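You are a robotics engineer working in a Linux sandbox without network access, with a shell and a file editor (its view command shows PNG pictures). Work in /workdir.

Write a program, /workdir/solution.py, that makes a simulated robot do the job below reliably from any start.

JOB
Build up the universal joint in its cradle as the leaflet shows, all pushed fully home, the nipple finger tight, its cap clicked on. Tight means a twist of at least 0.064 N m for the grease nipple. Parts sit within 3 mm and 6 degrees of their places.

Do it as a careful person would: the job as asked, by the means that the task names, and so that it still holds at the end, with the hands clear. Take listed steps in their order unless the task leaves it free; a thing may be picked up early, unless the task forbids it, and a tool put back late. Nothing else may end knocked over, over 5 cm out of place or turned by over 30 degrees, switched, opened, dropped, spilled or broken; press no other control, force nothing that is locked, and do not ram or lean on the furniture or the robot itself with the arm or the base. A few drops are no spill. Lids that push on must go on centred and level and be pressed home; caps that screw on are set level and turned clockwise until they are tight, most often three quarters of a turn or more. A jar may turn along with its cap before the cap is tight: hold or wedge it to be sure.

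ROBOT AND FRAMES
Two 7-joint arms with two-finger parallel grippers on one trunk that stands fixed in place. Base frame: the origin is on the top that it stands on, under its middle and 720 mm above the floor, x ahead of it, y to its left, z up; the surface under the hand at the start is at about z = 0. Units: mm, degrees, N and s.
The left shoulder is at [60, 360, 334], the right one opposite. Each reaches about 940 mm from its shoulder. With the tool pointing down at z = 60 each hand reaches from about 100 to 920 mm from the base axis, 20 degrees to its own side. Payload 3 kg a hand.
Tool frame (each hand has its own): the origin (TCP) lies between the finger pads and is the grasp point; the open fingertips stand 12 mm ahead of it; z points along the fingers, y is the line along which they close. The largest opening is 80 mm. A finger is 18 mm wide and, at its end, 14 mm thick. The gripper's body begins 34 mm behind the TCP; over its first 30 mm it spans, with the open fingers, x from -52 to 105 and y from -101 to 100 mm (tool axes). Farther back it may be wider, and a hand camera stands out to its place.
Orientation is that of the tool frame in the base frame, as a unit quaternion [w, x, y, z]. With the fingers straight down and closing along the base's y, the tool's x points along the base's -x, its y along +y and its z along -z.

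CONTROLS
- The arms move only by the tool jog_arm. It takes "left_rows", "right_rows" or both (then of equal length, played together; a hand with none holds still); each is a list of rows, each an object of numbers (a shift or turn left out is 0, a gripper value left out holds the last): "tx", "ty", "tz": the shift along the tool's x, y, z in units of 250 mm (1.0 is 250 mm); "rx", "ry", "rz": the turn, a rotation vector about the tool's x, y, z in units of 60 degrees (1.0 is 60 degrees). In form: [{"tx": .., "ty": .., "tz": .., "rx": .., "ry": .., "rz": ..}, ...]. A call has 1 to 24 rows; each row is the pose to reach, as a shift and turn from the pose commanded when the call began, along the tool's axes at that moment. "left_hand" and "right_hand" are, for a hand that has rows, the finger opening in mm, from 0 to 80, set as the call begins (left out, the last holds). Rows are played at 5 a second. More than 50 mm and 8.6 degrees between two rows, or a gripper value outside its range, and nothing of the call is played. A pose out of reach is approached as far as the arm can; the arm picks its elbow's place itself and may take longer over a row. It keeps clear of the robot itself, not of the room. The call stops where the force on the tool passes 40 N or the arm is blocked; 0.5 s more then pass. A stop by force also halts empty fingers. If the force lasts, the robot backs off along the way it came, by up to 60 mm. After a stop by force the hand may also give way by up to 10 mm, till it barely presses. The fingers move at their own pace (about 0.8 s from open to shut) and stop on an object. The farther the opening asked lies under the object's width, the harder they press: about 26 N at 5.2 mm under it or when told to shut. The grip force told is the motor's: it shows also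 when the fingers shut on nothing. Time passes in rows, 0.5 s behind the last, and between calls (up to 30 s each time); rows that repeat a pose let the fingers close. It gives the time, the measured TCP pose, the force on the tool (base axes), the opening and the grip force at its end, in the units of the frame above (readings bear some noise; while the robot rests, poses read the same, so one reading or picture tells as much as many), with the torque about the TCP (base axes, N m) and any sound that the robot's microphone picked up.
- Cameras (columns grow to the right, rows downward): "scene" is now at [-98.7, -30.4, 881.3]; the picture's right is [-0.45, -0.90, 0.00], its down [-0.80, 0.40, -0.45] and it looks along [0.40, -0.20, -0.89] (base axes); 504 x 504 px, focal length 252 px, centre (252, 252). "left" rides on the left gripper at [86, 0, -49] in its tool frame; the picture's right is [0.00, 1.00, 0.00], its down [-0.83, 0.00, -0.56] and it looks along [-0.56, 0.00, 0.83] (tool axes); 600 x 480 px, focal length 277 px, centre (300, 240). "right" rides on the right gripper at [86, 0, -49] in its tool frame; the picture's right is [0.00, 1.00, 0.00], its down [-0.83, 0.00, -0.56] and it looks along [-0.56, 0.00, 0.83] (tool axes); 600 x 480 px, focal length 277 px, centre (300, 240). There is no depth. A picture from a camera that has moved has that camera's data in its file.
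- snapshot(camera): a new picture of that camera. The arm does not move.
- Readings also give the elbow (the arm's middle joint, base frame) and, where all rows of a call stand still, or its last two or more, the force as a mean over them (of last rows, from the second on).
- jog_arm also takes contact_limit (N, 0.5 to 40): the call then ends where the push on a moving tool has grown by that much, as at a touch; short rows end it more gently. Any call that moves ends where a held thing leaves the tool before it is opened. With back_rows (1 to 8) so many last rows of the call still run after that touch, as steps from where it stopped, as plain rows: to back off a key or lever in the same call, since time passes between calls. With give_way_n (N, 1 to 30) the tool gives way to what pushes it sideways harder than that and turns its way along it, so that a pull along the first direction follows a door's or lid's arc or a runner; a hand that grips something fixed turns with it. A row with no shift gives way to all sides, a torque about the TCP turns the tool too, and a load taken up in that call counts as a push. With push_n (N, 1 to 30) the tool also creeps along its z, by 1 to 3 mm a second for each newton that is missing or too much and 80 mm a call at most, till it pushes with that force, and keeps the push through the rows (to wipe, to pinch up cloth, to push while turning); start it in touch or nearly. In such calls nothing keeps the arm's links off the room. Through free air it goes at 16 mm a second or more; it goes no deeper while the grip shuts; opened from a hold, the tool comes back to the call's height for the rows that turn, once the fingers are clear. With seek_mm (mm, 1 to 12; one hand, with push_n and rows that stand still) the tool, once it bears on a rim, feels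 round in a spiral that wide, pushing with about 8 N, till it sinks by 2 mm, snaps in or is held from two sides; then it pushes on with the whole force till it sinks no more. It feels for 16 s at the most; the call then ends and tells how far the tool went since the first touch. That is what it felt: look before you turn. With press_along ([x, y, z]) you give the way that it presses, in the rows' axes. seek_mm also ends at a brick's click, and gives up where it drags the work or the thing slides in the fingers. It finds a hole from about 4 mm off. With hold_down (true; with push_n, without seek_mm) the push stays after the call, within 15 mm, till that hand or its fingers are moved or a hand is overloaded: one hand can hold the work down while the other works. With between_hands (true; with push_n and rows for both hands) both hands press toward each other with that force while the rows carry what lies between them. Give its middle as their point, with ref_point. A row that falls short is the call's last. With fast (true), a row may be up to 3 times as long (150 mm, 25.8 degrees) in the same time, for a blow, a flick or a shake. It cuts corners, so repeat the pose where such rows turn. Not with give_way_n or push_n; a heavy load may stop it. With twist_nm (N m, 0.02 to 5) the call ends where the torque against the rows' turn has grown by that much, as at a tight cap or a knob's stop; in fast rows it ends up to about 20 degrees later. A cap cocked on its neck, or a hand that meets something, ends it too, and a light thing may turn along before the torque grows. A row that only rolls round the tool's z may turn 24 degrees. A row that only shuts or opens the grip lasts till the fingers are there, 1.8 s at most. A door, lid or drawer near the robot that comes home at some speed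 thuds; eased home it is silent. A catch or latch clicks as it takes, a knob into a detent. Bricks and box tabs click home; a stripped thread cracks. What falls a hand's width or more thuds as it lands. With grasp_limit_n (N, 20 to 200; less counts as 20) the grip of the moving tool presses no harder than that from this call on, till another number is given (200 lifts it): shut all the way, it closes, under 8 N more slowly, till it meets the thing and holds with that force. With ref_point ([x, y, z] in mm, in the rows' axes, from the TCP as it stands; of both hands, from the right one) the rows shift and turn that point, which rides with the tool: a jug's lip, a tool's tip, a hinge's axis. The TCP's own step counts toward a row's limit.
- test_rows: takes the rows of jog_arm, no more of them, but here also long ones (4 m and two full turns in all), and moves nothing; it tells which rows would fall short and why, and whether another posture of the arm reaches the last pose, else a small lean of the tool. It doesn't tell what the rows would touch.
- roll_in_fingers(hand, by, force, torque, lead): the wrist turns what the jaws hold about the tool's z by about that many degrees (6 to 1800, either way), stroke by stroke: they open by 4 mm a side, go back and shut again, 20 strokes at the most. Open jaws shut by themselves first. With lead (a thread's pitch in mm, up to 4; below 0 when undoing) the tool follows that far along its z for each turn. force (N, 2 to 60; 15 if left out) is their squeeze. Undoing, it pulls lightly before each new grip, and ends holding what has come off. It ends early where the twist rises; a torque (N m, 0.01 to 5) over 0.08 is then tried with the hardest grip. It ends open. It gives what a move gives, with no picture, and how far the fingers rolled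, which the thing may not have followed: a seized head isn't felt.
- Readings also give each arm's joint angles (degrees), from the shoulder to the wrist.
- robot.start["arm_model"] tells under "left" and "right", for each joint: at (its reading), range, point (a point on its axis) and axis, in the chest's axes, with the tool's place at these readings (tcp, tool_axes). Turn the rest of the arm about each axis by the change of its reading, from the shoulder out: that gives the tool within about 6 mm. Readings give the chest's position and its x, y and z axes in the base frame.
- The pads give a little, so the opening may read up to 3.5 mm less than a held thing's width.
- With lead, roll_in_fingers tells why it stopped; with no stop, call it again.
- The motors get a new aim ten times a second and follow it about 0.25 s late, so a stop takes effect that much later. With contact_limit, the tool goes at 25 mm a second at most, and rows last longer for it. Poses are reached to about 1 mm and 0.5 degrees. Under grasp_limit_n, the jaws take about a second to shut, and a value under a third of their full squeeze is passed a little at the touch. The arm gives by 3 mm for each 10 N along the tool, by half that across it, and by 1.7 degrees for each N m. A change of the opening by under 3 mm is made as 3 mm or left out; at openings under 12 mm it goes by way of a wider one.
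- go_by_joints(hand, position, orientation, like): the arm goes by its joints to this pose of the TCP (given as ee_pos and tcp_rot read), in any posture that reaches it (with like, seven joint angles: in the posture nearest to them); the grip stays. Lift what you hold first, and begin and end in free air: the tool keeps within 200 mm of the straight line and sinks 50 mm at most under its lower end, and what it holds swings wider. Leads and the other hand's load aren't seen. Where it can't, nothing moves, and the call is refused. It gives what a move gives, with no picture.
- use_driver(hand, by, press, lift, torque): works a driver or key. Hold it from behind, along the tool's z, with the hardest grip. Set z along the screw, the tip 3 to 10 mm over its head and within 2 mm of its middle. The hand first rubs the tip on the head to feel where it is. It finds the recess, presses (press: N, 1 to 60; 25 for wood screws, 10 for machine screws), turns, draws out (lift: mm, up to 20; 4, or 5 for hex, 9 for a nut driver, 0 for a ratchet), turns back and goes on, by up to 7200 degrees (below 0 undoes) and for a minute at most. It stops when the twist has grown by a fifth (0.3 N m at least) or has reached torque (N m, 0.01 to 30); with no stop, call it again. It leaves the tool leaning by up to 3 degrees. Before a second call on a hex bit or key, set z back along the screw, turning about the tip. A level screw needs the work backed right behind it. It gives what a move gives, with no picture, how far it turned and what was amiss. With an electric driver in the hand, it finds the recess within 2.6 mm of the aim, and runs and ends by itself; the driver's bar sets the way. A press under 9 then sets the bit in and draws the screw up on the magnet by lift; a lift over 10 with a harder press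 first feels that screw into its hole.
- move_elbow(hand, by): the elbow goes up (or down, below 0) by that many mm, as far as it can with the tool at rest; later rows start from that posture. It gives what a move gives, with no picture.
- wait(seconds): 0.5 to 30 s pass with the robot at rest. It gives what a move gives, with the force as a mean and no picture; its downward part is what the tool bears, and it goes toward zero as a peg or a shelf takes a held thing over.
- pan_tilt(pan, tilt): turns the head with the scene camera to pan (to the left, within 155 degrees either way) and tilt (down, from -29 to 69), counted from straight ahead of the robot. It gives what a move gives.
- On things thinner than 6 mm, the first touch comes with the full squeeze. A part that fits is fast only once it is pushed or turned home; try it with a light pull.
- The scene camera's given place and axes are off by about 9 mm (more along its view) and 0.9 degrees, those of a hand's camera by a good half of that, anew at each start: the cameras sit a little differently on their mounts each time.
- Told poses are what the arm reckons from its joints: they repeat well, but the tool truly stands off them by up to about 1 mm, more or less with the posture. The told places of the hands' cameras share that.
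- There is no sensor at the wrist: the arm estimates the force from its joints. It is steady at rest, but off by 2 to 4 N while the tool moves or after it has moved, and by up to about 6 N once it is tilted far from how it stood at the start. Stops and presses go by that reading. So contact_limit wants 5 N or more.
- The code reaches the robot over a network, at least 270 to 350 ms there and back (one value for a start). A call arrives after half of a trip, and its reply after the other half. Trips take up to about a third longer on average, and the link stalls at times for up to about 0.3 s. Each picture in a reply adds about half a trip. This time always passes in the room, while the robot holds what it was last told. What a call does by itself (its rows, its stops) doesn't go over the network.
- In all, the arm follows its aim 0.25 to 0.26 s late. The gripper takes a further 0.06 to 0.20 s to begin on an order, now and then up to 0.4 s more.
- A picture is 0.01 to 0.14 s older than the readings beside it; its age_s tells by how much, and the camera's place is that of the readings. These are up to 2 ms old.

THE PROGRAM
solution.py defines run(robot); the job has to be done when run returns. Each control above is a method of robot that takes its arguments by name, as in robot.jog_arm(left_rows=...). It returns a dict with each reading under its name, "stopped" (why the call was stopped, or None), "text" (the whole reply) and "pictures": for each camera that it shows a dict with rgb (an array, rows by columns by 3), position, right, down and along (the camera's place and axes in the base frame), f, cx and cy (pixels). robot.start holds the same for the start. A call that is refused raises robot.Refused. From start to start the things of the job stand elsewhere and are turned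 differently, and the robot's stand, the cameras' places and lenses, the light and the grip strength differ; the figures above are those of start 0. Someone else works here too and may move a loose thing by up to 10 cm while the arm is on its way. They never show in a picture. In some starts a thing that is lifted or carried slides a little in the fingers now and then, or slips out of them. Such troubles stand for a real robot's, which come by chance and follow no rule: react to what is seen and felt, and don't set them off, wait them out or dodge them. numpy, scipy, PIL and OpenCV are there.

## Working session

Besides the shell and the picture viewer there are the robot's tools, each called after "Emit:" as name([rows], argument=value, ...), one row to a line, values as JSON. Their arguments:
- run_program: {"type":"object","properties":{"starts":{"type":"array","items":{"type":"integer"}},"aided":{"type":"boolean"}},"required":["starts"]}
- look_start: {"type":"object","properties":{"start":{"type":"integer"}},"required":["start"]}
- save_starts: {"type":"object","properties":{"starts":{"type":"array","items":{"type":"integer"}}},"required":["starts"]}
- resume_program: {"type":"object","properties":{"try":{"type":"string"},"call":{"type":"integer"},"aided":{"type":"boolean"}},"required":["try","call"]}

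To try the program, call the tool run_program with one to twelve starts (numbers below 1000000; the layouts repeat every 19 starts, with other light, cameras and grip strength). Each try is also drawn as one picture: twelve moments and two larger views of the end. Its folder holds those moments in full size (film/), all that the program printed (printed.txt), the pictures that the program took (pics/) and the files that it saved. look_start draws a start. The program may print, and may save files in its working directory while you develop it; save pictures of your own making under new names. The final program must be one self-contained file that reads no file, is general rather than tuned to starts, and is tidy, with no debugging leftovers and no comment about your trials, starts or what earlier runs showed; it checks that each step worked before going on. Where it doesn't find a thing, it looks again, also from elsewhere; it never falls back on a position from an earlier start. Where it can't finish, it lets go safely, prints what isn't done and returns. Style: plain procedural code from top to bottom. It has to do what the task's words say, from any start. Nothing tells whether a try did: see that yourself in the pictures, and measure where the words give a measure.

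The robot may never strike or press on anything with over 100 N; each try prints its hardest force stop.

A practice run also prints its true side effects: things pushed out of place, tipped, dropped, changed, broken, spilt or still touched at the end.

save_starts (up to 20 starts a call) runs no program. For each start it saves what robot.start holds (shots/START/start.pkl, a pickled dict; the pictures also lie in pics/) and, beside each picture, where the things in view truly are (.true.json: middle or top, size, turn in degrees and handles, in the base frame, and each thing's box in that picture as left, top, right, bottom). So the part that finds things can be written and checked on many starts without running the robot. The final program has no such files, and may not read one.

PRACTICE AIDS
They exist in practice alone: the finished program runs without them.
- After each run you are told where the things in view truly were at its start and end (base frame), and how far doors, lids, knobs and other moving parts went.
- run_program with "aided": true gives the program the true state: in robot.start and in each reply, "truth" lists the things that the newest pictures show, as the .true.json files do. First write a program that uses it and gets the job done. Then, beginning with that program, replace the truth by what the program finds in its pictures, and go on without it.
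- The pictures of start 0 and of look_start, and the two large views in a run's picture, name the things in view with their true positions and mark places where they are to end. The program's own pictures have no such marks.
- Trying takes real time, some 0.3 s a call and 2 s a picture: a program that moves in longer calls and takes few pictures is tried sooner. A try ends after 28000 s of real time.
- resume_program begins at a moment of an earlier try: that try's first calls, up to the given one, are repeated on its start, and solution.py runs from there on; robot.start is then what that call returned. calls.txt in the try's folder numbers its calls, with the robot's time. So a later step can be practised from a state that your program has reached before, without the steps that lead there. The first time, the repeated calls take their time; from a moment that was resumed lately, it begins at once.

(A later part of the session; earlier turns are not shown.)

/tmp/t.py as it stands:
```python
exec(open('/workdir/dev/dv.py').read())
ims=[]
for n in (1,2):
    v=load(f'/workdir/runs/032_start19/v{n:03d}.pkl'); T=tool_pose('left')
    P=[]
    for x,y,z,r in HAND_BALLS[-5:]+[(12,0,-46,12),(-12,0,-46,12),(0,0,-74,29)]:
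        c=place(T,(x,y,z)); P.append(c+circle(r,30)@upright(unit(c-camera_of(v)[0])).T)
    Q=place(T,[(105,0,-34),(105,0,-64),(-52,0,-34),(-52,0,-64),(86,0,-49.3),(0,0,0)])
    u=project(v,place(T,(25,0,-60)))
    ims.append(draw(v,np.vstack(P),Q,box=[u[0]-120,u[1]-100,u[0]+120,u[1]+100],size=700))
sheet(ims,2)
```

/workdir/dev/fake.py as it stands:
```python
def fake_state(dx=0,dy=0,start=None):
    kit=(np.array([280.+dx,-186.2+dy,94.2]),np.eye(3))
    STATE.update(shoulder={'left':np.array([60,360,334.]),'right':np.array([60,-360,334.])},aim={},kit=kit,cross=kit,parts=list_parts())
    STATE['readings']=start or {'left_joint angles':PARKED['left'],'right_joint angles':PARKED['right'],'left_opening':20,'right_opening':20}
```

```bash
cd /workdir; cat src/10_geometry.py src/65_measuring.py src/67_searching.py
```

```text
"""Builds up the universal joint: dust rings, seals, needle cups, grease nipple, dust cap.

Lengths are in mm and angles in degrees. A pose is a pair (position, rotation matrix) in the base frame.
"""
import itertools

import cv2
import numpy as np
from scipy.optimize import least_squares
from scipy.spatial.transform import Rotation

X, Y, Z = np.eye(3)
HANDS = ("left", "right")
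STATE = {}


# ---------------------------------------------------------------- geometry

def unit(v):
    v = np.asarray(v, float)
    return v / np.maximum(np.linalg.norm(v, axis=-1, keepdims=True), 1e-9)


def length(v):
    return np.linalg.norm(v, axis=-1)


def turn(vector):
    """Rotation matrices of rotation vectors."""
    return Rotation.from_rotvec(np.asarray(vector, float), degrees=True).as_matrix()


def turn_vector(matrix):
    return Rotation.from_matrix(matrix).as_rotvec(degrees=True)


def about(axis, angles):
    """Rotation matrices about one of the coordinate axes."""
    return turn(np.multiply.outer(angles, axis))


def swing(a, b):
    """The smallest rotation that takes direction a to direction b."""
    normal = np.cross(unit(a), unit(b))
    return turn(unit(normal) * np.degrees(np.arctan2(length(normal), unit(a) @ unit(b))))


def angle_between(a, b):
    return np.degrees(np.arccos(np.clip(unit(a) @ unit(b), -1, 1)))


def compose(a, b):
    return a[0] + a[1] @ b[0], a[1] @ b[1]


def inverse(a):
    return -a[1].T @ a[0], a[1].T


def shifted(pose, by):
    return pose[0] + by, pose[1]


def place(pose, points):
    return pose[0] + np.asarray(points, float) @ pose[1].T


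def moved(cylinders, pose):
    return [(place(pose, centre), pose[1] @ axis, *sizes) for centre, axis, *sizes in cylinders]


def spun(pose, angle):
    """A pose turned about its own z."""
    return pose[0], pose[1] @ about(Z, angle)


# ---------------------------------------------------------------- measuring close up

def measure_cross(view):
    """Corrects the pose of the cross, and of the kit with it. Tells whether the cross was seen."""
    tubes, cover, before = cross_model(), cross_cover(), STATE["cross"]
    level = np.r_[before[0][:2], STATE["kit"][0][2]], about(Z, turn_vector(before[1])[2])
    pose = search_pose([view], tubes, [level], grid((5, 5, 1), 1), cover)[0]
    pose = fit_pose([view], tubes, pose, np.array([3, 3, 0.5, 0.1, 0.1, 2]), cover, (4, 2.5, 2, 1.5))
    share = support(view, moved(tubes, pose), cover)
    print(f'   cross v{view.get("n")}', pose[0].round(2), turn_vector(pose[1]).round(2), round(share, 2))  # DEV
    shown(view, moved(tubes, pose), cover)  # DEV
    if share > 0.4:
        STATE["kit"], STATE["cross"] = shifted(STATE["kit"], (pose[0] - before[0]) * [1, 1, 0]), pose
    return share > 0.4


def measure_kit(views):
    """Corrects how the board is turned, from the parts that wait in their holders."""
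    waiting = moved(tubes_of(parts_on("kit")), inverse(STATE["kit"]))
    turned = [spun(STATE["kit"], yaw) for yaw in sorted(np.arange(-6, 6.1, 0.5), key=abs)]
    pose = search_pose(views[:1], waiting + CRADLE_TUBES, turned, grid((2, 2, 0), 1), reluctance=0.002)[0]
    STATE["kit"] = fit_pose(views, waiting + CRADLE_TUBES, pose, np.array([1, 1, 0.01, 0.01, 0.01, 0.5]), (), (2.5, 1.5))
    print('   kit', STATE["kit"][0].round(2), turn_vector(STATE["kit"][1]).round(2), [round(support(view, moved(waiting, STATE["kit"])), 2) for view in views if waiting])  # DEV
    shown(views[0], moved(waiting + CRADLE_TUBES, STATE["kit"]))  # DEV


def measure_resting(view, part):
    """Corrects the pose of a part that waits to be picked up. Tells whether it is there, as far as can be seen."""
    tubes, before = PART_TUBES[part["kind"]], pose_of(part)
    cover = holder_tubes() + ([] if over_cross(before[0]) else known_tubes([part]))
    if len(outline(view, moved(tubes, before), cover)[0]) < 0.3 * len(outline(view, moved(tubes, before))[0]):
        return True
    view = deglared(view, part["kind"])
    pose = search_pose([view], tubes, [before], grid((10, 10, 0), 0.8), cover, reluctance=0.01, kind=part["kind"])[0]
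    model = moved(tubes, (np.zeros(3), pose[1]))
    centre, axes = fit_pose([view], model, (pose[0], np.eye(3)), np.array([2, 2, 0.3, 1, 1, 2]), cover, (2.5, 1.5))
    pose = centre, axes @ pose[1]
    print(f'   resting v{view.get("n")}', part["kind"], pose[0].round(2), (pose[0] - before[0]).round(2), pose[1][:, 2].round(2), end='')  # DEV
    seen = is_seen(view, part["kind"], pose, cover, 0.4)
    if seen:
        note_pose(part, "kit", pose)
    return seen


def holder_tubes():
    return [(*cylinder, 0) for cylinder in holder_cylinders()]


def measure_held_ring(view, part):
    """A held ring is seen edge-on. Its far end stands out; its near end is only used once it is known to have slid."""
    centre, axes = part["pose"]
    model = moved(PART_TUBES[part["kind"]][:1], (np.zeros(3), axes))
    expected = compose(view["tool"], (centre, np.eye(3)))
    near_end = moved([((12, 0, -6), Y, 9, 13, 0)], view["tool"])
    shifts, shares = grid((8, 0, 9), 0.5), []
    for likely in (length(shifts) == 0, abs(shifts[:, 0]) < 1.2 + 0.35 * shifts[:, 2], length(shifts) < 9):
        pose = search_pose([view], model, [expected], shifts[likely] @ view["tool"][1].T, reluctance=0.01)[0]
        pose = fit_pose([view], model, pose, np.array([0.5, 0.01, 0.5, 0.01, 0.01, 0.01]), near_end, (2.5, 1.5))
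        end = outline(view, moved(model, pose), near_end)[0]
        inside, outside = (tint(view, "warm", end + (pose[0] - end) * by) for by in (0.05, -0.05))
        shares.append(support(view, moved(model, pose), near_end))
        print(f'   held v{view.get("n")}', part["kind"], likely.sum(), compose(inverse(expected), pose)[0].round(2), round(shares[-1], 2), np.round([inside.mean(), outside.mean()], 2))  # DEV
        if shares[-1] > 0.6 and np.median(inside - outside) > 0.04:
            shown(view, moved(model, pose))  # DEV
            part["pose"] = place(inverse(view["tool"]), pose[0]), axes
            return True
    return shares[0] > 0.35


def measure_held(view, part, cover=()):
    """Corrects the pose of a part in the fingers, where it may have slid or swung. Tells whether it was seen."""
    if is_pinch(inverse(part["pose"])):
        return measure_held_ring(view, part)
    centre, axes = part["pose"]
    model = moved(PART_TUBES[part["kind"]], (np.zeros(3), axes))
    expected = compose(view["tool"], (centre, np.eye(3)))
    tilted = [(expected[0], expected[1] @ about(Y, tilt)) for tilt in sorted(range(-20, 21, 5), key=abs)]
    pose = search_pose([view], model, tilted, grid((8, 0, 8), 0.7) @ view["tool"][1].T, cover, reluctance=0.02)[0]
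    slid = length(pose[0] - expected[0]) > 2.5 or length(turn_vector(pose[1] @ expected[1].T)) > 6
    spread = np.array([1.5, 0.2, 1.5 if slid else 0.5, 0.5, 3 if slid else 1, 0.5])
    pose = fit_pose([view], model, pose, spread, cover, (2.5, 1.5), pose if slid else expected)
    share = support(view, moved(model, pose), cover)
    print(f'   held v{view.get("n")}', part["kind"], compose(inverse(expected), pose)[0].round(2), turn_vector(expected[1].T @ pose[1]).round(1), 'SLID' if slid else '', round(share, 2))  # DEV
    shown(view, moved(model, pose), cover)  # DEV
    if share > 0.35:
        part["pose"] = compose(inverse(view["tool"]), (pose[0], pose[1] @ axes))
    return share > 0.35


def seat(axis, distance):
    """The pose of a part that sits this far out along an axis of the cross."""
    return compose(STATE["cross"], (axis * distance, upright(axis)))


def distance_out(pose, axis):
    return place(inverse(STATE["cross"]), pose[0]) @ axis


def shows_bare_nipple(view, cap_pose):
    """Whether the nipple, which is much like the cap in colour and size, matches a picture better than the cap."""
    tubes, cover = PART_TUBES["nipple"], moved(CROSS_TUBES + CROSS_BODY, STATE["cross"])
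    pose = fit_pose([view], tubes, seat(Z, HOME["nipple"]), np.array([0.3, 0.3, 1, 1, 1, 0.1]), cover, (2.5, 1.5))
    return support(view, moved(tubes, pose), cover) > support(view, moved(PART_TUBES["cap"], cap_pose), cover)


def measure_seated(view, part, low, high, doubt=0.0):
    """Corrects how far out on its seat a part sits, between these bounds. Tells whether it was seen there."""
    kind, tubes, axis = part["kind"], PART_TUBES[part["kind"]], part["seat"]
    cover = moved(CROSS_TUBES + CROSS_BODY, STATE["cross"]) + tubes_of(others(parts_on("cross"), [part]))
    middle = seat(axis, (low + high) / 2)
    pose = search_pose([view], tubes, [middle], grid((0, 0, (high - low) / 2), 0.5) @ middle[1].T, cover, kind=kind)[0]
    pose = fit_pose([view], tubes, pose, np.array([0.2, 0.2, 2, 1, 1, 0.1]), cover, (2.5, 1.5))
    print(f'   seated v{view.get("n")}', part["kind"], axis, round(distance_out(pose, axis), 2), 'tilt', round(angle_between(pose[1][:, 2], middle[1][:, 2]), 1), end='')  # DEV
    seen = (is_seen(view, kind, pose, cover, doubt + (0.15 if kind in COLOURFUL else 0.62))
            and not (kind == "cap" and shows_bare_nipple(view, pose)))
    if seen:
        note_pose(part, "cross", seat(axis, distance_out(pose, axis)))
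    return seen

# ---------------------------------------------------------------- searching for loose parts

# The angles from the upright at which the axis of a loose part may stand; rings may lean on something.
PITCHES = {"dust ring": range(0, 91, 15), "seal": range(0, 91, 15), "cup": (0, 20, 70, 90, 110, 160, 180),
           "nipple": (0, 45, 75, 90, 105, 135), "cap": (0, 90, 180)}
MOUTH = {"cup": 14.3, "cap": 3.5}


def spot(view, kind, margin):
    """Where a picture may show a loose part, on the board or within a margin of it, as (score, pose)."""
    bare = wiped(view, kind, known_tubes())
    tiles = on_ground(place(STATE["kit"], grid((420, 480, 0), 30) + X * 20))
    visible = in_sight(bare, project(bare, tiles[:, None] + circle(30, 8) + Z * 15)).all(axis=1)
    tiles = tiles[visible & (off_board(tiles) <= margin) & (clutter_height(tiles, 0, 0) == 0) & ~over_cross(tiles)]
    if kind in COLOURFUL and len(tiles):
        tints = np.sort(tint(bare, COLOUR[kind], tiles[:, None] + grid((15, 15, 0), 2.5) + Z * 8))
        tiles = tiles[np.argsort(np.maximum(np.median(tints, axis=1), np.median(tints)) - tints[:, -8])[:10]]
    pitches, found = [pitch for pitch in PITCHES[kind] if pitch % 30 == 0], []
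    for tile in tiles:
        poses = resting_poses(kind, tile, pitches, 20)
        pose, score = search_pose([bare], PART_TUBES[kind], poses, grid((18, 18, 0), 2), kind=kind)
        found.append((score + colour_contrast(bare, kind, pose)[0] - (0.6 if kind in COLOURFUL else 0.4), pose))
    spot.last = sorted(found, key=lambda spotted: -spotted[0])  # DEV
    return found


def mouth_shows(view, kind, pose):
    """Over zero if the end of a cup or cap that faces the camera is open or closed as its pose has it, else under."""
    facing = unit(camera_of(view)[0] - pose[0]) @ pose[1][:, 2]
    mouth = moved(rims((np.sign(facing) * HALF[kind], MOUTH[kind])), pose)
    return facing * (0.33 - support(view, mouth)) if len(outline(view, mouth, known_tubes())[0]) > 8 else 0


def settled(views, kind, pose, cover):
    """A rough pose of a loose part, made exact. One that is nearly at rest on the ground is taken to be so."""
    tubes, spread = PART_TUBES[kind], np.array([3, 3, 3, 8, 8, 0.01])
    pose = fit_pose(views, tubes, pose, spread, cover, (4, 2.5, 2, 1.5))
    if kind in MOUTH and sum(mouth_shows(view, kind, pose) for view in views) < 0:
        pose = fit_pose(views, tubes, (pose[0], pose[1] @ about(X, 180)), spread, cover, (2, 1.5))
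    rests = resting_poses(kind, on_ground(pose[0]), (0, 90, 180), 1)
    rest = min(rests, key=lambda rest: angle_between(rest[1][:, 2], pose[1][:, 2]))
    near = angle_between(rest[1][:, 2], pose[1][:, 2]) < 8 and -5 < pose[0][2] - rest[0][2] < 2.5
    return pose, rest if near else (pose[0], upright(pose[1][:, 2]))


def measure_loose(views, kind, guess):
    """How surely (up to 1) close pictures show a loose part near a point, and its pose."""
    tubes, known = PART_TUBES[kind], [] if over_cross(guess) else known_tubes()
    bare, views = [wiped(view, kind, known) for view in views], [deglared(view, kind) for view in views]
    cover, sightings = known + holder_tubes(), []
    ground = on_ground(guess) + Z * 10 * (kind == "cap" and over_cross(guess))
    rough = [search_pose(bare, tubes, resting_poses(kind, ground, [pitch], 15),
                         grid((18, 18, 4), (3, 3, 4)) + Z * 4, blur=2.0, kind=kind) for pitch in PITCHES[kind]]
    for pose, _ in sorted(rough, key=lambda found: -found[1])[:3]:
        tilted = [(pose[0], pose[1] @ turn(tilt)) for tilt in grid((10, 10, 0), 5)]
        pose, rest = settled(views, kind, search_pose(bare, tubes, tilted, grid((3, 3, 4), 1), kind=kind)[0], cover)
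        shares = [support(view, moved(tubes, pose), cover) for view in views]
        colours = [colour_contrast(view, kind, pose, cover)[0] if kind in COLOURFUL else min(shares) for view in views]
        sightings.append(((np.mean(shares) + np.median(colours)) / 2, rest, shares, colours))  # DEV
        continue  # DEV
        sightings.append(((np.mean(shares) + np.median(colours)) / 2, rest))
    q, pose, shares, colours = max(sightings, key=lambda sighting: sighting[0])  # DEV
    print('   loose', kind, round(q, 2), [round(float(s[0]), 2) for s in sightings], pose[0].round(1), pose[1][:, 2].round(2), np.round(shares, 2), np.round(colours, 2))  # DEV
    for view in views: shown(view, moved(tubes, pose), cover)  # DEV
    return q, pose  # DEV
    return max(sightings, key=lambda sighting: sighting[0])


def find_cross_again(robot, hands):
    """Looks for the cross from higher up, in case the kit has been moved. Gives the picture, or None."""
    before = STATE["cross"]
    for view in look_from_above(robot, hands, [(before[0], 300)]):
        search_cross(view, 120)
        STATE["cross"] = fit_pose([view], cross_model(), STATE["cross"], np.array([5, 5, 0.3, 0.1, 0.1, 4]), cross_cover())
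        if support(view, moved(cross_model(), STATE["cross"]), cross_cover()) > 0.4:
            STATE["kit"] = compose(STATE["cross"], compose(inverse(before), STATE["kit"]))
            measure_kit([view])
            return view
        STATE["cross"] = before
    return None


def examine(robot, kind, guess):
    """Looks closely, from three sides, at something that may be a lost part. Tells how surely it is, and its pose."""
    outward = unit((guess - STATE["cross"][0]) * [1, 1, 0] + X)
    targets = [(guess + outward * out + np.cross(Z, outward) * side, 190) for out, side in ((0, -70), (80, 0), (0, 70))]
    # On top of the cross, the hub looks much like a cup and the nipple much like the cap.
    views = [] if over_cross(guess) and kind == "cup" else look_from_above(robot, HANDS, targets, [80] * 3)
    print('   examined', guess.round(), [view['n'] for view in views], None, near(robot.snapshot(camera=views[0]['camera']), guess, 40) if views and 'truth' in robot.start else '')  # DEV
    quality, pose = measure_loose(views, kind, guess) if views else (0, None)
    if views and kind == "cap" and over_cross(pose[0]) and sum(shows_bare_nipple(view, pose) for view in views) > 1:
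        return 0, None
    return quality, pose


def guesses_for(robot, part):
    """The points at which a lost part may lie: where it was last known, then on the board, then round it."""
    kind, guesses = part["kind"], [on_ground(pose_of(part)[0]) + Z * 10]
    yield guesses[0]
    board = [part["pose"][0][:2], (20, 0), (20, 170), (20, -170)]
    surroundings = itertools.product((-130, 170), (-200, 0, 200))
    for lookouts, margin in ((board, 20), (surroundings, 300)):
        spotted = [(0.5, seat(Z, CROSS_TOP))]
        for x, y in lookouts:
            for view in look_from_above(robot, HANDS, [(place(STATE["kit"], (x, y, BOARD_TOP)), 290)], [80]):
                spotted += spot(view, kind, margin)
                print(f'   spotted v{view["n"]}', [(round(float(score), 2), pose[0].round().tolist()) for score, pose in spotted[:0] + spot.last[:4]])  # DEV
        most = len(guesses) + 6
        for score, (guess, _) in sorted(spotted, key=lambda found: -found[0]):
            if score > 0.1 and len(guesses) < most and all(length(guess - earlier) > 14 for earlier in guesses):
                guesses.append(guess)
                yield guess


def search_part(robot, part):
    """Looks for a lost part, first on its seat if it was near that. Tells whether it was found."""
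    find_cross_again(robot, HANDS)
    kind, best = part["kind"], (0, None)
    if part["seat"] is not None and length(pose_of(part)[0] - seat(part["seat"], ENGAGED[kind])[0]) < 40:
        for view in look_from_above(robot, HANDS, [(STATE["cross"][0], 190)], [80]):
            if measure_cross(view) and measure_seated(view, part, HOME[kind] - 1.5, ENGAGED[kind] + 5, 0.1):
                return True
    for guess in guesses_for(robot, part):
        found = examine(robot, kind, guess)
        if 0.45 < found[0] < (0.75 if length((found[1][0] - guess)[:2]) > 10 else 0.62):
            found = examine(robot, kind, found[1][0])
        best = max(best, found, key=lambda sighting: sighting[0])
        if best[0] > 0.62:
            break
    if best[0] > 0.56:
        note_pose(part, "kit", best[1])
    return best[0] > 0.56
```

```bash
cd /workdir; cat dev/t.py; cat dev/x.py | cut -c1-200 | tail -60; ls runs/039_start1048; cat dev/embed.py; cat dev/t_cap2.py
```

```text
exec(open('/workdir/dev/dv.py').read())
load('/workdir/runs/038_start1048/v121.pkl')
way = unit(np.array([60 - 181., -360 + 317., 0]))
for z,yaw,tilt,R,m in pickle.load(open('/workdir/runs/039_start1048/probe.pkl','rb')):
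    if not m or m[0]!='3' or 'stretched' in m[1]: continue
    p=np.array([181.,-317,z])+way*(40-float(m[2])); b=balls_of(tool_frames([(p,R)]),[HAND_BALLS]); f=balls_of(tool_frames([(p,R)]),[finger_balls(80)])
    d=length(b[0][0,:,:2]-[60,-360])-b[1]; k=d.argmin()
    builtins.print(z,yaw,tilt,m[1][-9:],'tcp r',round(length(p[:2]-[60,-360])),'hand r',round(d[k]),'at z',round(b[0][0,k,2]),np.array(HAND_BALLS)[k].round(),'finger r',round((length(f[0][0,:,:2]-[60,-360])-f[1]).min()))
import base64,zlib
def restore(robot):
    STATE.update(pickle.loads(zlib.decompress(base64.b64decode('eJylmHlUE9cXxwfDEsUFxe0g1ohFKSIuP6lLIpMWN0SigFqhUgghyYQlwWSiIoIpylZGq8cR6lZphSpai4JytAlOOHVBRWURV1RWF0RFUUEF/GWZlyBHyHB8f/B45947777PfO/N
import re
def run(robot):
    restore(robot); STATE["aim"] = {}
    out = []
    way = unit(np.array([60 - 181., -360 + 317., 0]))
    for z, yaw, tilt in itertools.product((17, 40, 90), (-60, -30, 0, 20, 45, 75), (0, 25, 45)):
        R = about(Z, 180 + yaw) @ DOWN @ about(Y, -tilt)
        p = np.array([181., -317, z]); poses = [(p - way * 100 + Z * 60, R), (p - way * 100, R), (p + way * 40, R)]
        text = robot.test_rows(left_rows=rows_to("left", poses))["text"]
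        m = re.search(r"row (\d): ([^;]*); short by ([\d.]+) mm", text)
        out.append((z, yaw, tilt, R, m and m.groups()))
        print(z, yaw, tilt, R[:, 2].round(2), m.groups() if m else text[:60])
    pickle.dump(out, open("probe.pkl", "wb"))
calls.txt
film
film.png
printed.txt
probe.pkl
solution.py
# embed.py file.pkl : prints code that restores STATE from a kept view
import sys,pickle,base64,zlib
v,st=pickle.load(open(sys.argv[1],'rb'))
st={k:x for k,x in st.items() if k!='readings'}
print("import base64,zlib\ndef restore(robot):\n    STATE.update(pickle.loads(zlib.decompress(base64.b64decode(%r)))); STATE['readings']=robot.start"%base64.b64encode(zlib.compress(pickle.dumps(st))).decode())
exec(open('/workdir/dev/dv.py').read())
for dx,dy,cx,cy in [(0,-100,60,26),(42,-77,60,26),(50,-100,67,-38),(42,-127,0,79),(50,0,-149,-131),(50,-50,169,-222),(0,0,142,-248),(50,0,99,-118),(50,-50,75,-114),(0,0,-70,0),(0,-50,-70,-60),(0,-50,-100,-90),(0,-50,-140,-60),(0,-50,-140,100)]:
    fake_state(dx,dy)
    cap=STATE['parts'][-1]; nip=STATE['parts'][-2]
    for k,p in enumerate(STATE['parts'][:-1]):
        ax=Z if p is nip else JOURNALS[k%4]
        note_pose(p,'cross',seat(ax,HOME[p['kind']])); p['seat']=ax
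    p=STATE['kit'][0]+[cx,cy,BOARD_TOP+7]; p[2]-=15*(off_board(p)>0)
    note_pose(cap,'kit',(p,np.eye(3))); cap['goal']=Z
    t=time.time(); _,ax,opts=plan_carry(cap)
    if opts:
        o=max(opts,key=lambda o:o[0]); print(dx,dy,cx,cy,p.round(),len(opts),round(o[0],2),o[1],o[2][1][1][:,2].round(2),o[2][1][1][:,0].round(2),o[3].round(),round(time.time()-t,1))
    else: print(dx,dy,cx,cy,p.round(),'NONE')
```

```bash
cd /workdir; python3 dev/t.py; cat dev/dv.py; ls runs/038_start1048/pics | head -3; ls runs/038_start1048 | head -30
```

```text
17 -60 0 ot's body tcp r 206 hand r 104 at z 63 [-12.  90. -46.  12.] finger r 140
17 -60 25 ot's body tcp r 197 hand r 101 at z 64 [-12.  90. -46.  12.] finger r 134
17 -30 0 ot's body tcp r 181 hand r 104 at z 63 [-12.  90. -46.  12.] finger r 132
17 -30 25 ot's body tcp r 151 hand r 98 at z 64 [-12.  90. -46.  12.] finger r 107
17 0 0 ot's body tcp r 159 hand r 104 at z 83 [-38.   0. -66.  20.] finger r 139
17 0 25 ot's body tcp r 136 hand r 110 at z 93 [-38.   0. -66.  20.] finger r 116
17 0 45 ot's body tcp r 113 hand r 112 at z 91 [-38.   0. -66.  20.] finger r 93
17 20 0 ot's body tcp r 157 hand r 99 at z 83 [-38.   0. -66.  20.] finger r 154
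17 20 25 ot's body tcp r 133 hand r 107 at z 93 [-38.   0. -66.  20.] finger r 128
17 20 45 ot's body tcp r 110 hand r 110 at z 91 [-38.   0. -66.  20.] finger r 105
17 45 0 other arm tcp r 158 hand r 105 at z 83 [-38.   0. -66.  20.] finger r 132
17 45 25 ot's body tcp r 136 hand r 111 at z 93 [-38.   0. -66.  20.] finger r 111
17 45 45 ot's body tcp r 116 hand r 115 at z 91 [-38.   0. -66.  20.] finger r 92
17 75 0 ot's body tcp r 187 hand r 102 at z 63 [-12. -90. -46.  12.] finger r 133
17 75 25 ot's body tcp r 165 hand r 100 at z 64 [-12. -90. -46.  12.] finger r 117
17 75 45 ot's body tcp r 151 hand r 103 at z 58 [-12. -90. -46.  12.] finger r 102
40 -60 0 ot's body tcp r 205 hand r 103 at z 86 [-12.  90. -46.  12.] finger r 139
40 -60 25 ot's body tcp r 197 hand r 101 at z 87 [-12.  90. -46.  12.] finger r 134
40 -30 0 ot's body tcp r 180 hand r 103 at z 86 [-12.  90. -46.  12.] finger r 131
40 -30 25 ot's body tcp r 151 hand r 98 at z 87 [-12.  90. -46.  12.] finger r 107
40 0 0 other arm tcp r 158 hand r 103 at z 106 [-38.   0. -66.  20.] finger r 138
40 0 25 ot's body tcp r 136 hand r 110 at z 116 [-38.   0. -66.  20.] finger r 116
40 0 45 ot's body tcp r 124 hand r 123 at z 114 [-38.   0. -66.  20.] finger r 104
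40 20 0 other arm tcp r 157 hand r 99 at z 106 [-38.   0. -66.  20.] finger r 154
40 20 25 ot's body tcp r 132 hand r 106 at z 116 [-38.   0. -66.  20.] finger r 127
40 20 45 ot's body tcp r 119 hand r 119 at z 114 [-38.   0. -66.  20.] finger r 114
40 45 0 other arm tcp r 168 hand r 115 at z 106 [-38.   0. -66.  20.] finger r 142
40 45 25 ot's body tcp r 136 hand r 111 at z 116 [-38.   0. -66.  20.] finger r 111
40 45 45 ot's body tcp r 129 hand r 128 at z 114 [-38.   0. -66.  20.] finger r 103
40 75 0 ot's body tcp r 187 hand r 102 at z 86 [-12. -90. -46.  12.] finger r 133
40 75 25 ot's body tcp r 165 hand r 100 at z 87 [-12. -90. -46.  12.] finger r 117
40 75 45 ot's body tcp r 151 hand r 103 at z 81 [-12. -90. -46.  12.] finger r 102
90 -60 0 ot's body tcp r 205 hand r 103 at z 136 [-12.  90. -46.  12.] finger r 139
90 -60 25 ot's body tcp r 197 hand r 101 at z 137 [-12.  90. -46.  12.] finger r 134
90 -30 0 other arm tcp r 178 hand r 101 at z 136 [-12.  90. -46.  12.] finger r 129
90 -30 25 ot's body tcp r 149 hand r 96 at z 137 [-12.  90. -46.  12.] finger r 105
90 0 0 ot's body tcp r 158 hand r 103 at z 156 [-38.   0. -66.  20.] finger r 138
90 0 25 ot's body tcp r 133 hand r 107 at z 166 [-38.   0. -66.  20.] finger r 113
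90 0 45 ot's body tcp r 124 hand r 123 at z 164 [-38.   0. -66.  20.] finger r 104
90 20 0 ot's body tcp r 157 hand r 99 at z 156 [-38.   0. -66.  20.] finger r 154
90 20 25 ot's body tcp r 129 hand r 103 at z 166 [-38.   0. -66.  20.] finger r 124
90 20 45 ot's body tcp r 119 hand r 119 at z 164 [-38.   0. -66.  20.] finger r 114
90 45 0 ot's body tcp r 158 hand r 105 at z 156 [-38.   0. -66.  20.] finger r 132
90 45 25 other arm tcp r 135 hand r 110 at z 166 [-38.   0. -66.  20.] finger r 110
90 45 45 ot's body tcp r 129 hand r 128 at z 164 [-38.   0. -66.  20.] finger r 103
90 75 0 other arm tcp r 197 hand r 112 at z 136 [-12. -90. -46.  12.] finger r 143
90 75 25 other arm tcp r 165 hand r 100 at z 137 [-12. -90. -46.  12.] finger r 117
90 75 45 ot's body tcp r 151 hand r 103 at z 131 [-12. -90. -46.  12.] finger r 102
import sys,pickle,glob,time,os
for f in sorted(glob.glob('/workdir/src/[0-8]*.py'))+['/workdir/src/dev_helpers.py','/workdir/dev/fake.py']: exec(compile(open(f).read(),f,'exec'))
np.set_printoptions(precision=3,suppress=True,linewidth=200)
def old_view(f,h):
    p,r,t=pickle.load(open(f,'rb')); STATE['readings']=r; v=view_of(h,p); v['name']=f; return v
def start_offsets(s):
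    st=pickle.load(open(f'/workdir/shots/{s}/start.pkl','rb')); STATE['readings']=st
    STATE['told offset']={h:compose(told_camera(st['pictures'][h]),inverse(NOMINAL_MOUNT))[0]-reading(h,'ee_pos') for h in HANDS}
    STATE['mount']={h:NOMINAL_MOUNT for h in HANDS};STATE['mount']['scene']=(np.zeros(3),np.eye(3)); return st
def load(f,state=True):
    v,st=pickle.load(open(f,'rb')); v['image']=v['image'].astype(np.float32); v['name']=f
    if state: STATE.clear(); STATE.update(st)
    return v
def draw(v,*sets,sc=3,box=None,size=None,gam=.7,text=None):
    im=(255*(np.clip(v['image'],0,255)[:,:,::-1]/255.)**gam).astype(np.uint8)
    U=[project(v,P) for P in sets if len(P)]
    if box is None and size and U:
        c=(U[0].min(0)+U[0].max(0))/2; r=max((U[0].max(0)-U[0].min(0)).max()/2*1.25,25); box=[c[0]-r,c[1]-r,c[0]+r,c[1]+r]
    if box is None: box=[0,0,600,480]
    if size: sc=size/(box[2]-box[0])
    M=np.array([[sc,0,-box[0]*sc],[0,sc,-box[1]*sc]]); im=cv2.warpAffine(im,M,(round((box[2]-box[0])*sc),round((box[3]-box[1])*sc)),flags=cv2.INTER_CUBIC)
    for u,c in zip(U,((0,255,0),(255,0,255),(255,255,0))):
        for x,y in (u-box[:2])*sc: cv2.circle(im,(int(x*8),int(y*8)),7,c,-1,cv2.LINE_AA,3)
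    cv2.putText(im,text or os.path.basename(v.get('name',''))[:-4],(3,12),0,.45,(0,255,255),1)
    return im
def sheet(ims,cols,name='/workdir/m1.png'):
    H=max(i.shape[0] for i in ims);W=max(i.shape[1] for i in ims); M=np.zeros(((len(ims)+cols-1)//cols*H,cols*W,3),np.uint8)
    for k,i in enumerate(ims): M[k//cols*H:k//cols*H+i.shape[0],k%cols*W:k%cols*W+i.shape[1]]=i
    cv2.imwrite(name,M)
000_left.json
000_left.png
000_right.json
calls.txt
film
film.png
log.txt
marks.pkl
pics
printed.txt
solution.py
v001.pkl
v002.pkl
v003.pkl
v004.pkl
v005.pkl
v006.pkl
v007.pkl
v008.pkl
v009.pkl
v010.pkl
v011.pkl
v012.pkl
v013.pkl
v014.pkl
v015.pkl
v016.pkl
v017.pkl
v018.pkl
v019.pkl
v020.pkl
v021.pkl
v022.pkl
```

```bash
cd /workdir; python3 dev/show.py 038_start1048 2 600 full bare 117 118 119 121; grep -an "STEP cap" runs/038_start1048/log.txt | head; ls shots
```

```text
661:STEP cap [0. 0. 1.] None None 1158.6 calls 493
675:STEP cap [0. 0. 1.] None kit 1192.7 calls 508
714:STEP cap [0. 0. 1.] None None 1252.9 calls 542
749:STEP cap [0. 0. 1.] None kit 1327.2 calls 578
787:STEP cap [0. 0. 1.] None None 1393.5 calls 611
822:STEP cap [0. 0. 1.] None kit 1461.6 calls 647
903:STEP cap [0. 0. 1.] None None 1599.0 calls 721
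922:STEP cap [0. 0. 1.] None kit 1641.4 calls 741
955:STEP cap [0. 0. 1.] None None 1700.0 calls 767
973:STEP cap [0. 0. 1.] None kit 1737.5 calls 786
0
1
10
11
12
13
14
15
16
17
18
19
2
20
21
23
3
4
5
6
7
8
9Traceback (most recent call last):
  File "/workdir/dev/show.py", line 3, in <module>
    a=sys.argv[1].split(':'); run=glob.glob('/workdir/runs/%03d_start%s'%(int(a[0]),a[1] if len(a)>1 else '*'))[0]; cols=int(sys.argv[2]); size=int(sys.argv[3])
                                                                          ~~~^^^^^^
ValueError: invalid literal for int() with base 10: '038_start1048'
```

View /workdir/m1.png

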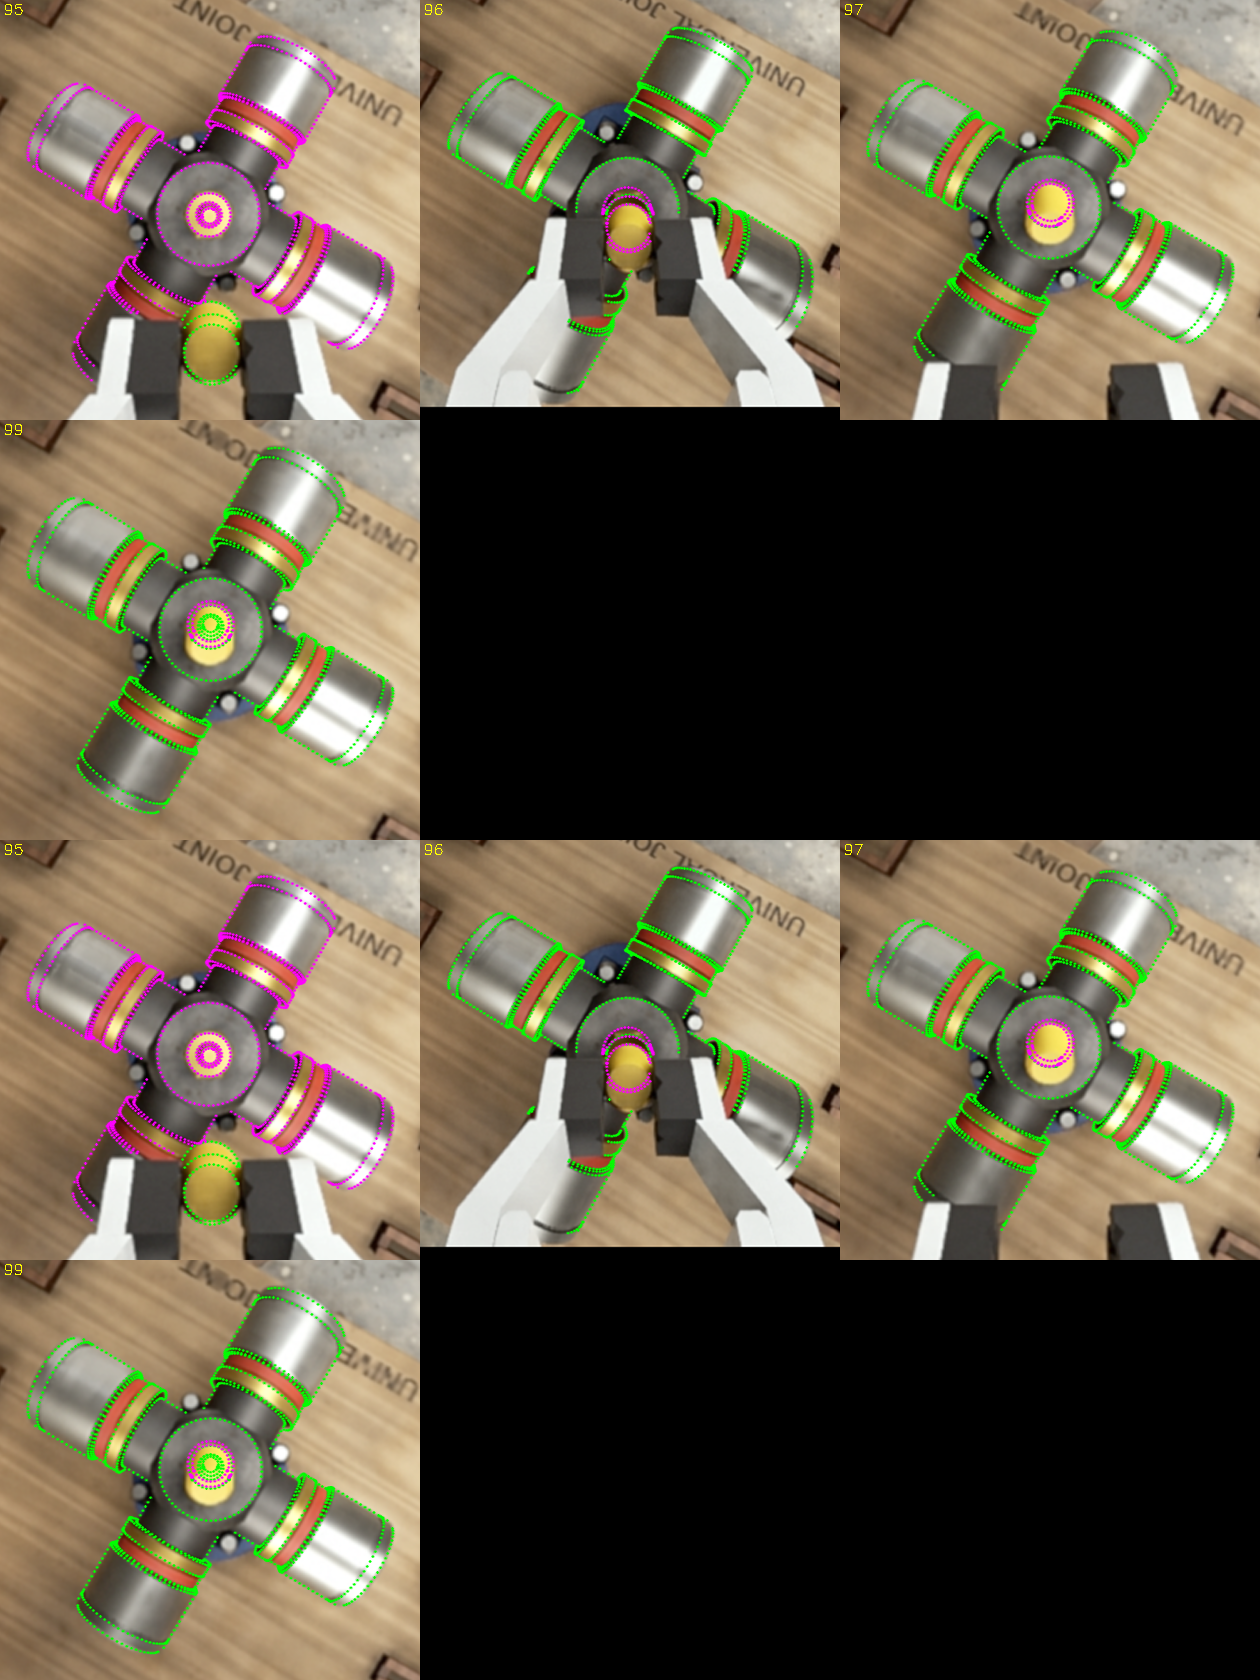

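```bash
cd /workdir; python3 dev/show.py 38:1048 2 600 full bare 117 118 119 121
```

```text
(no output)
```

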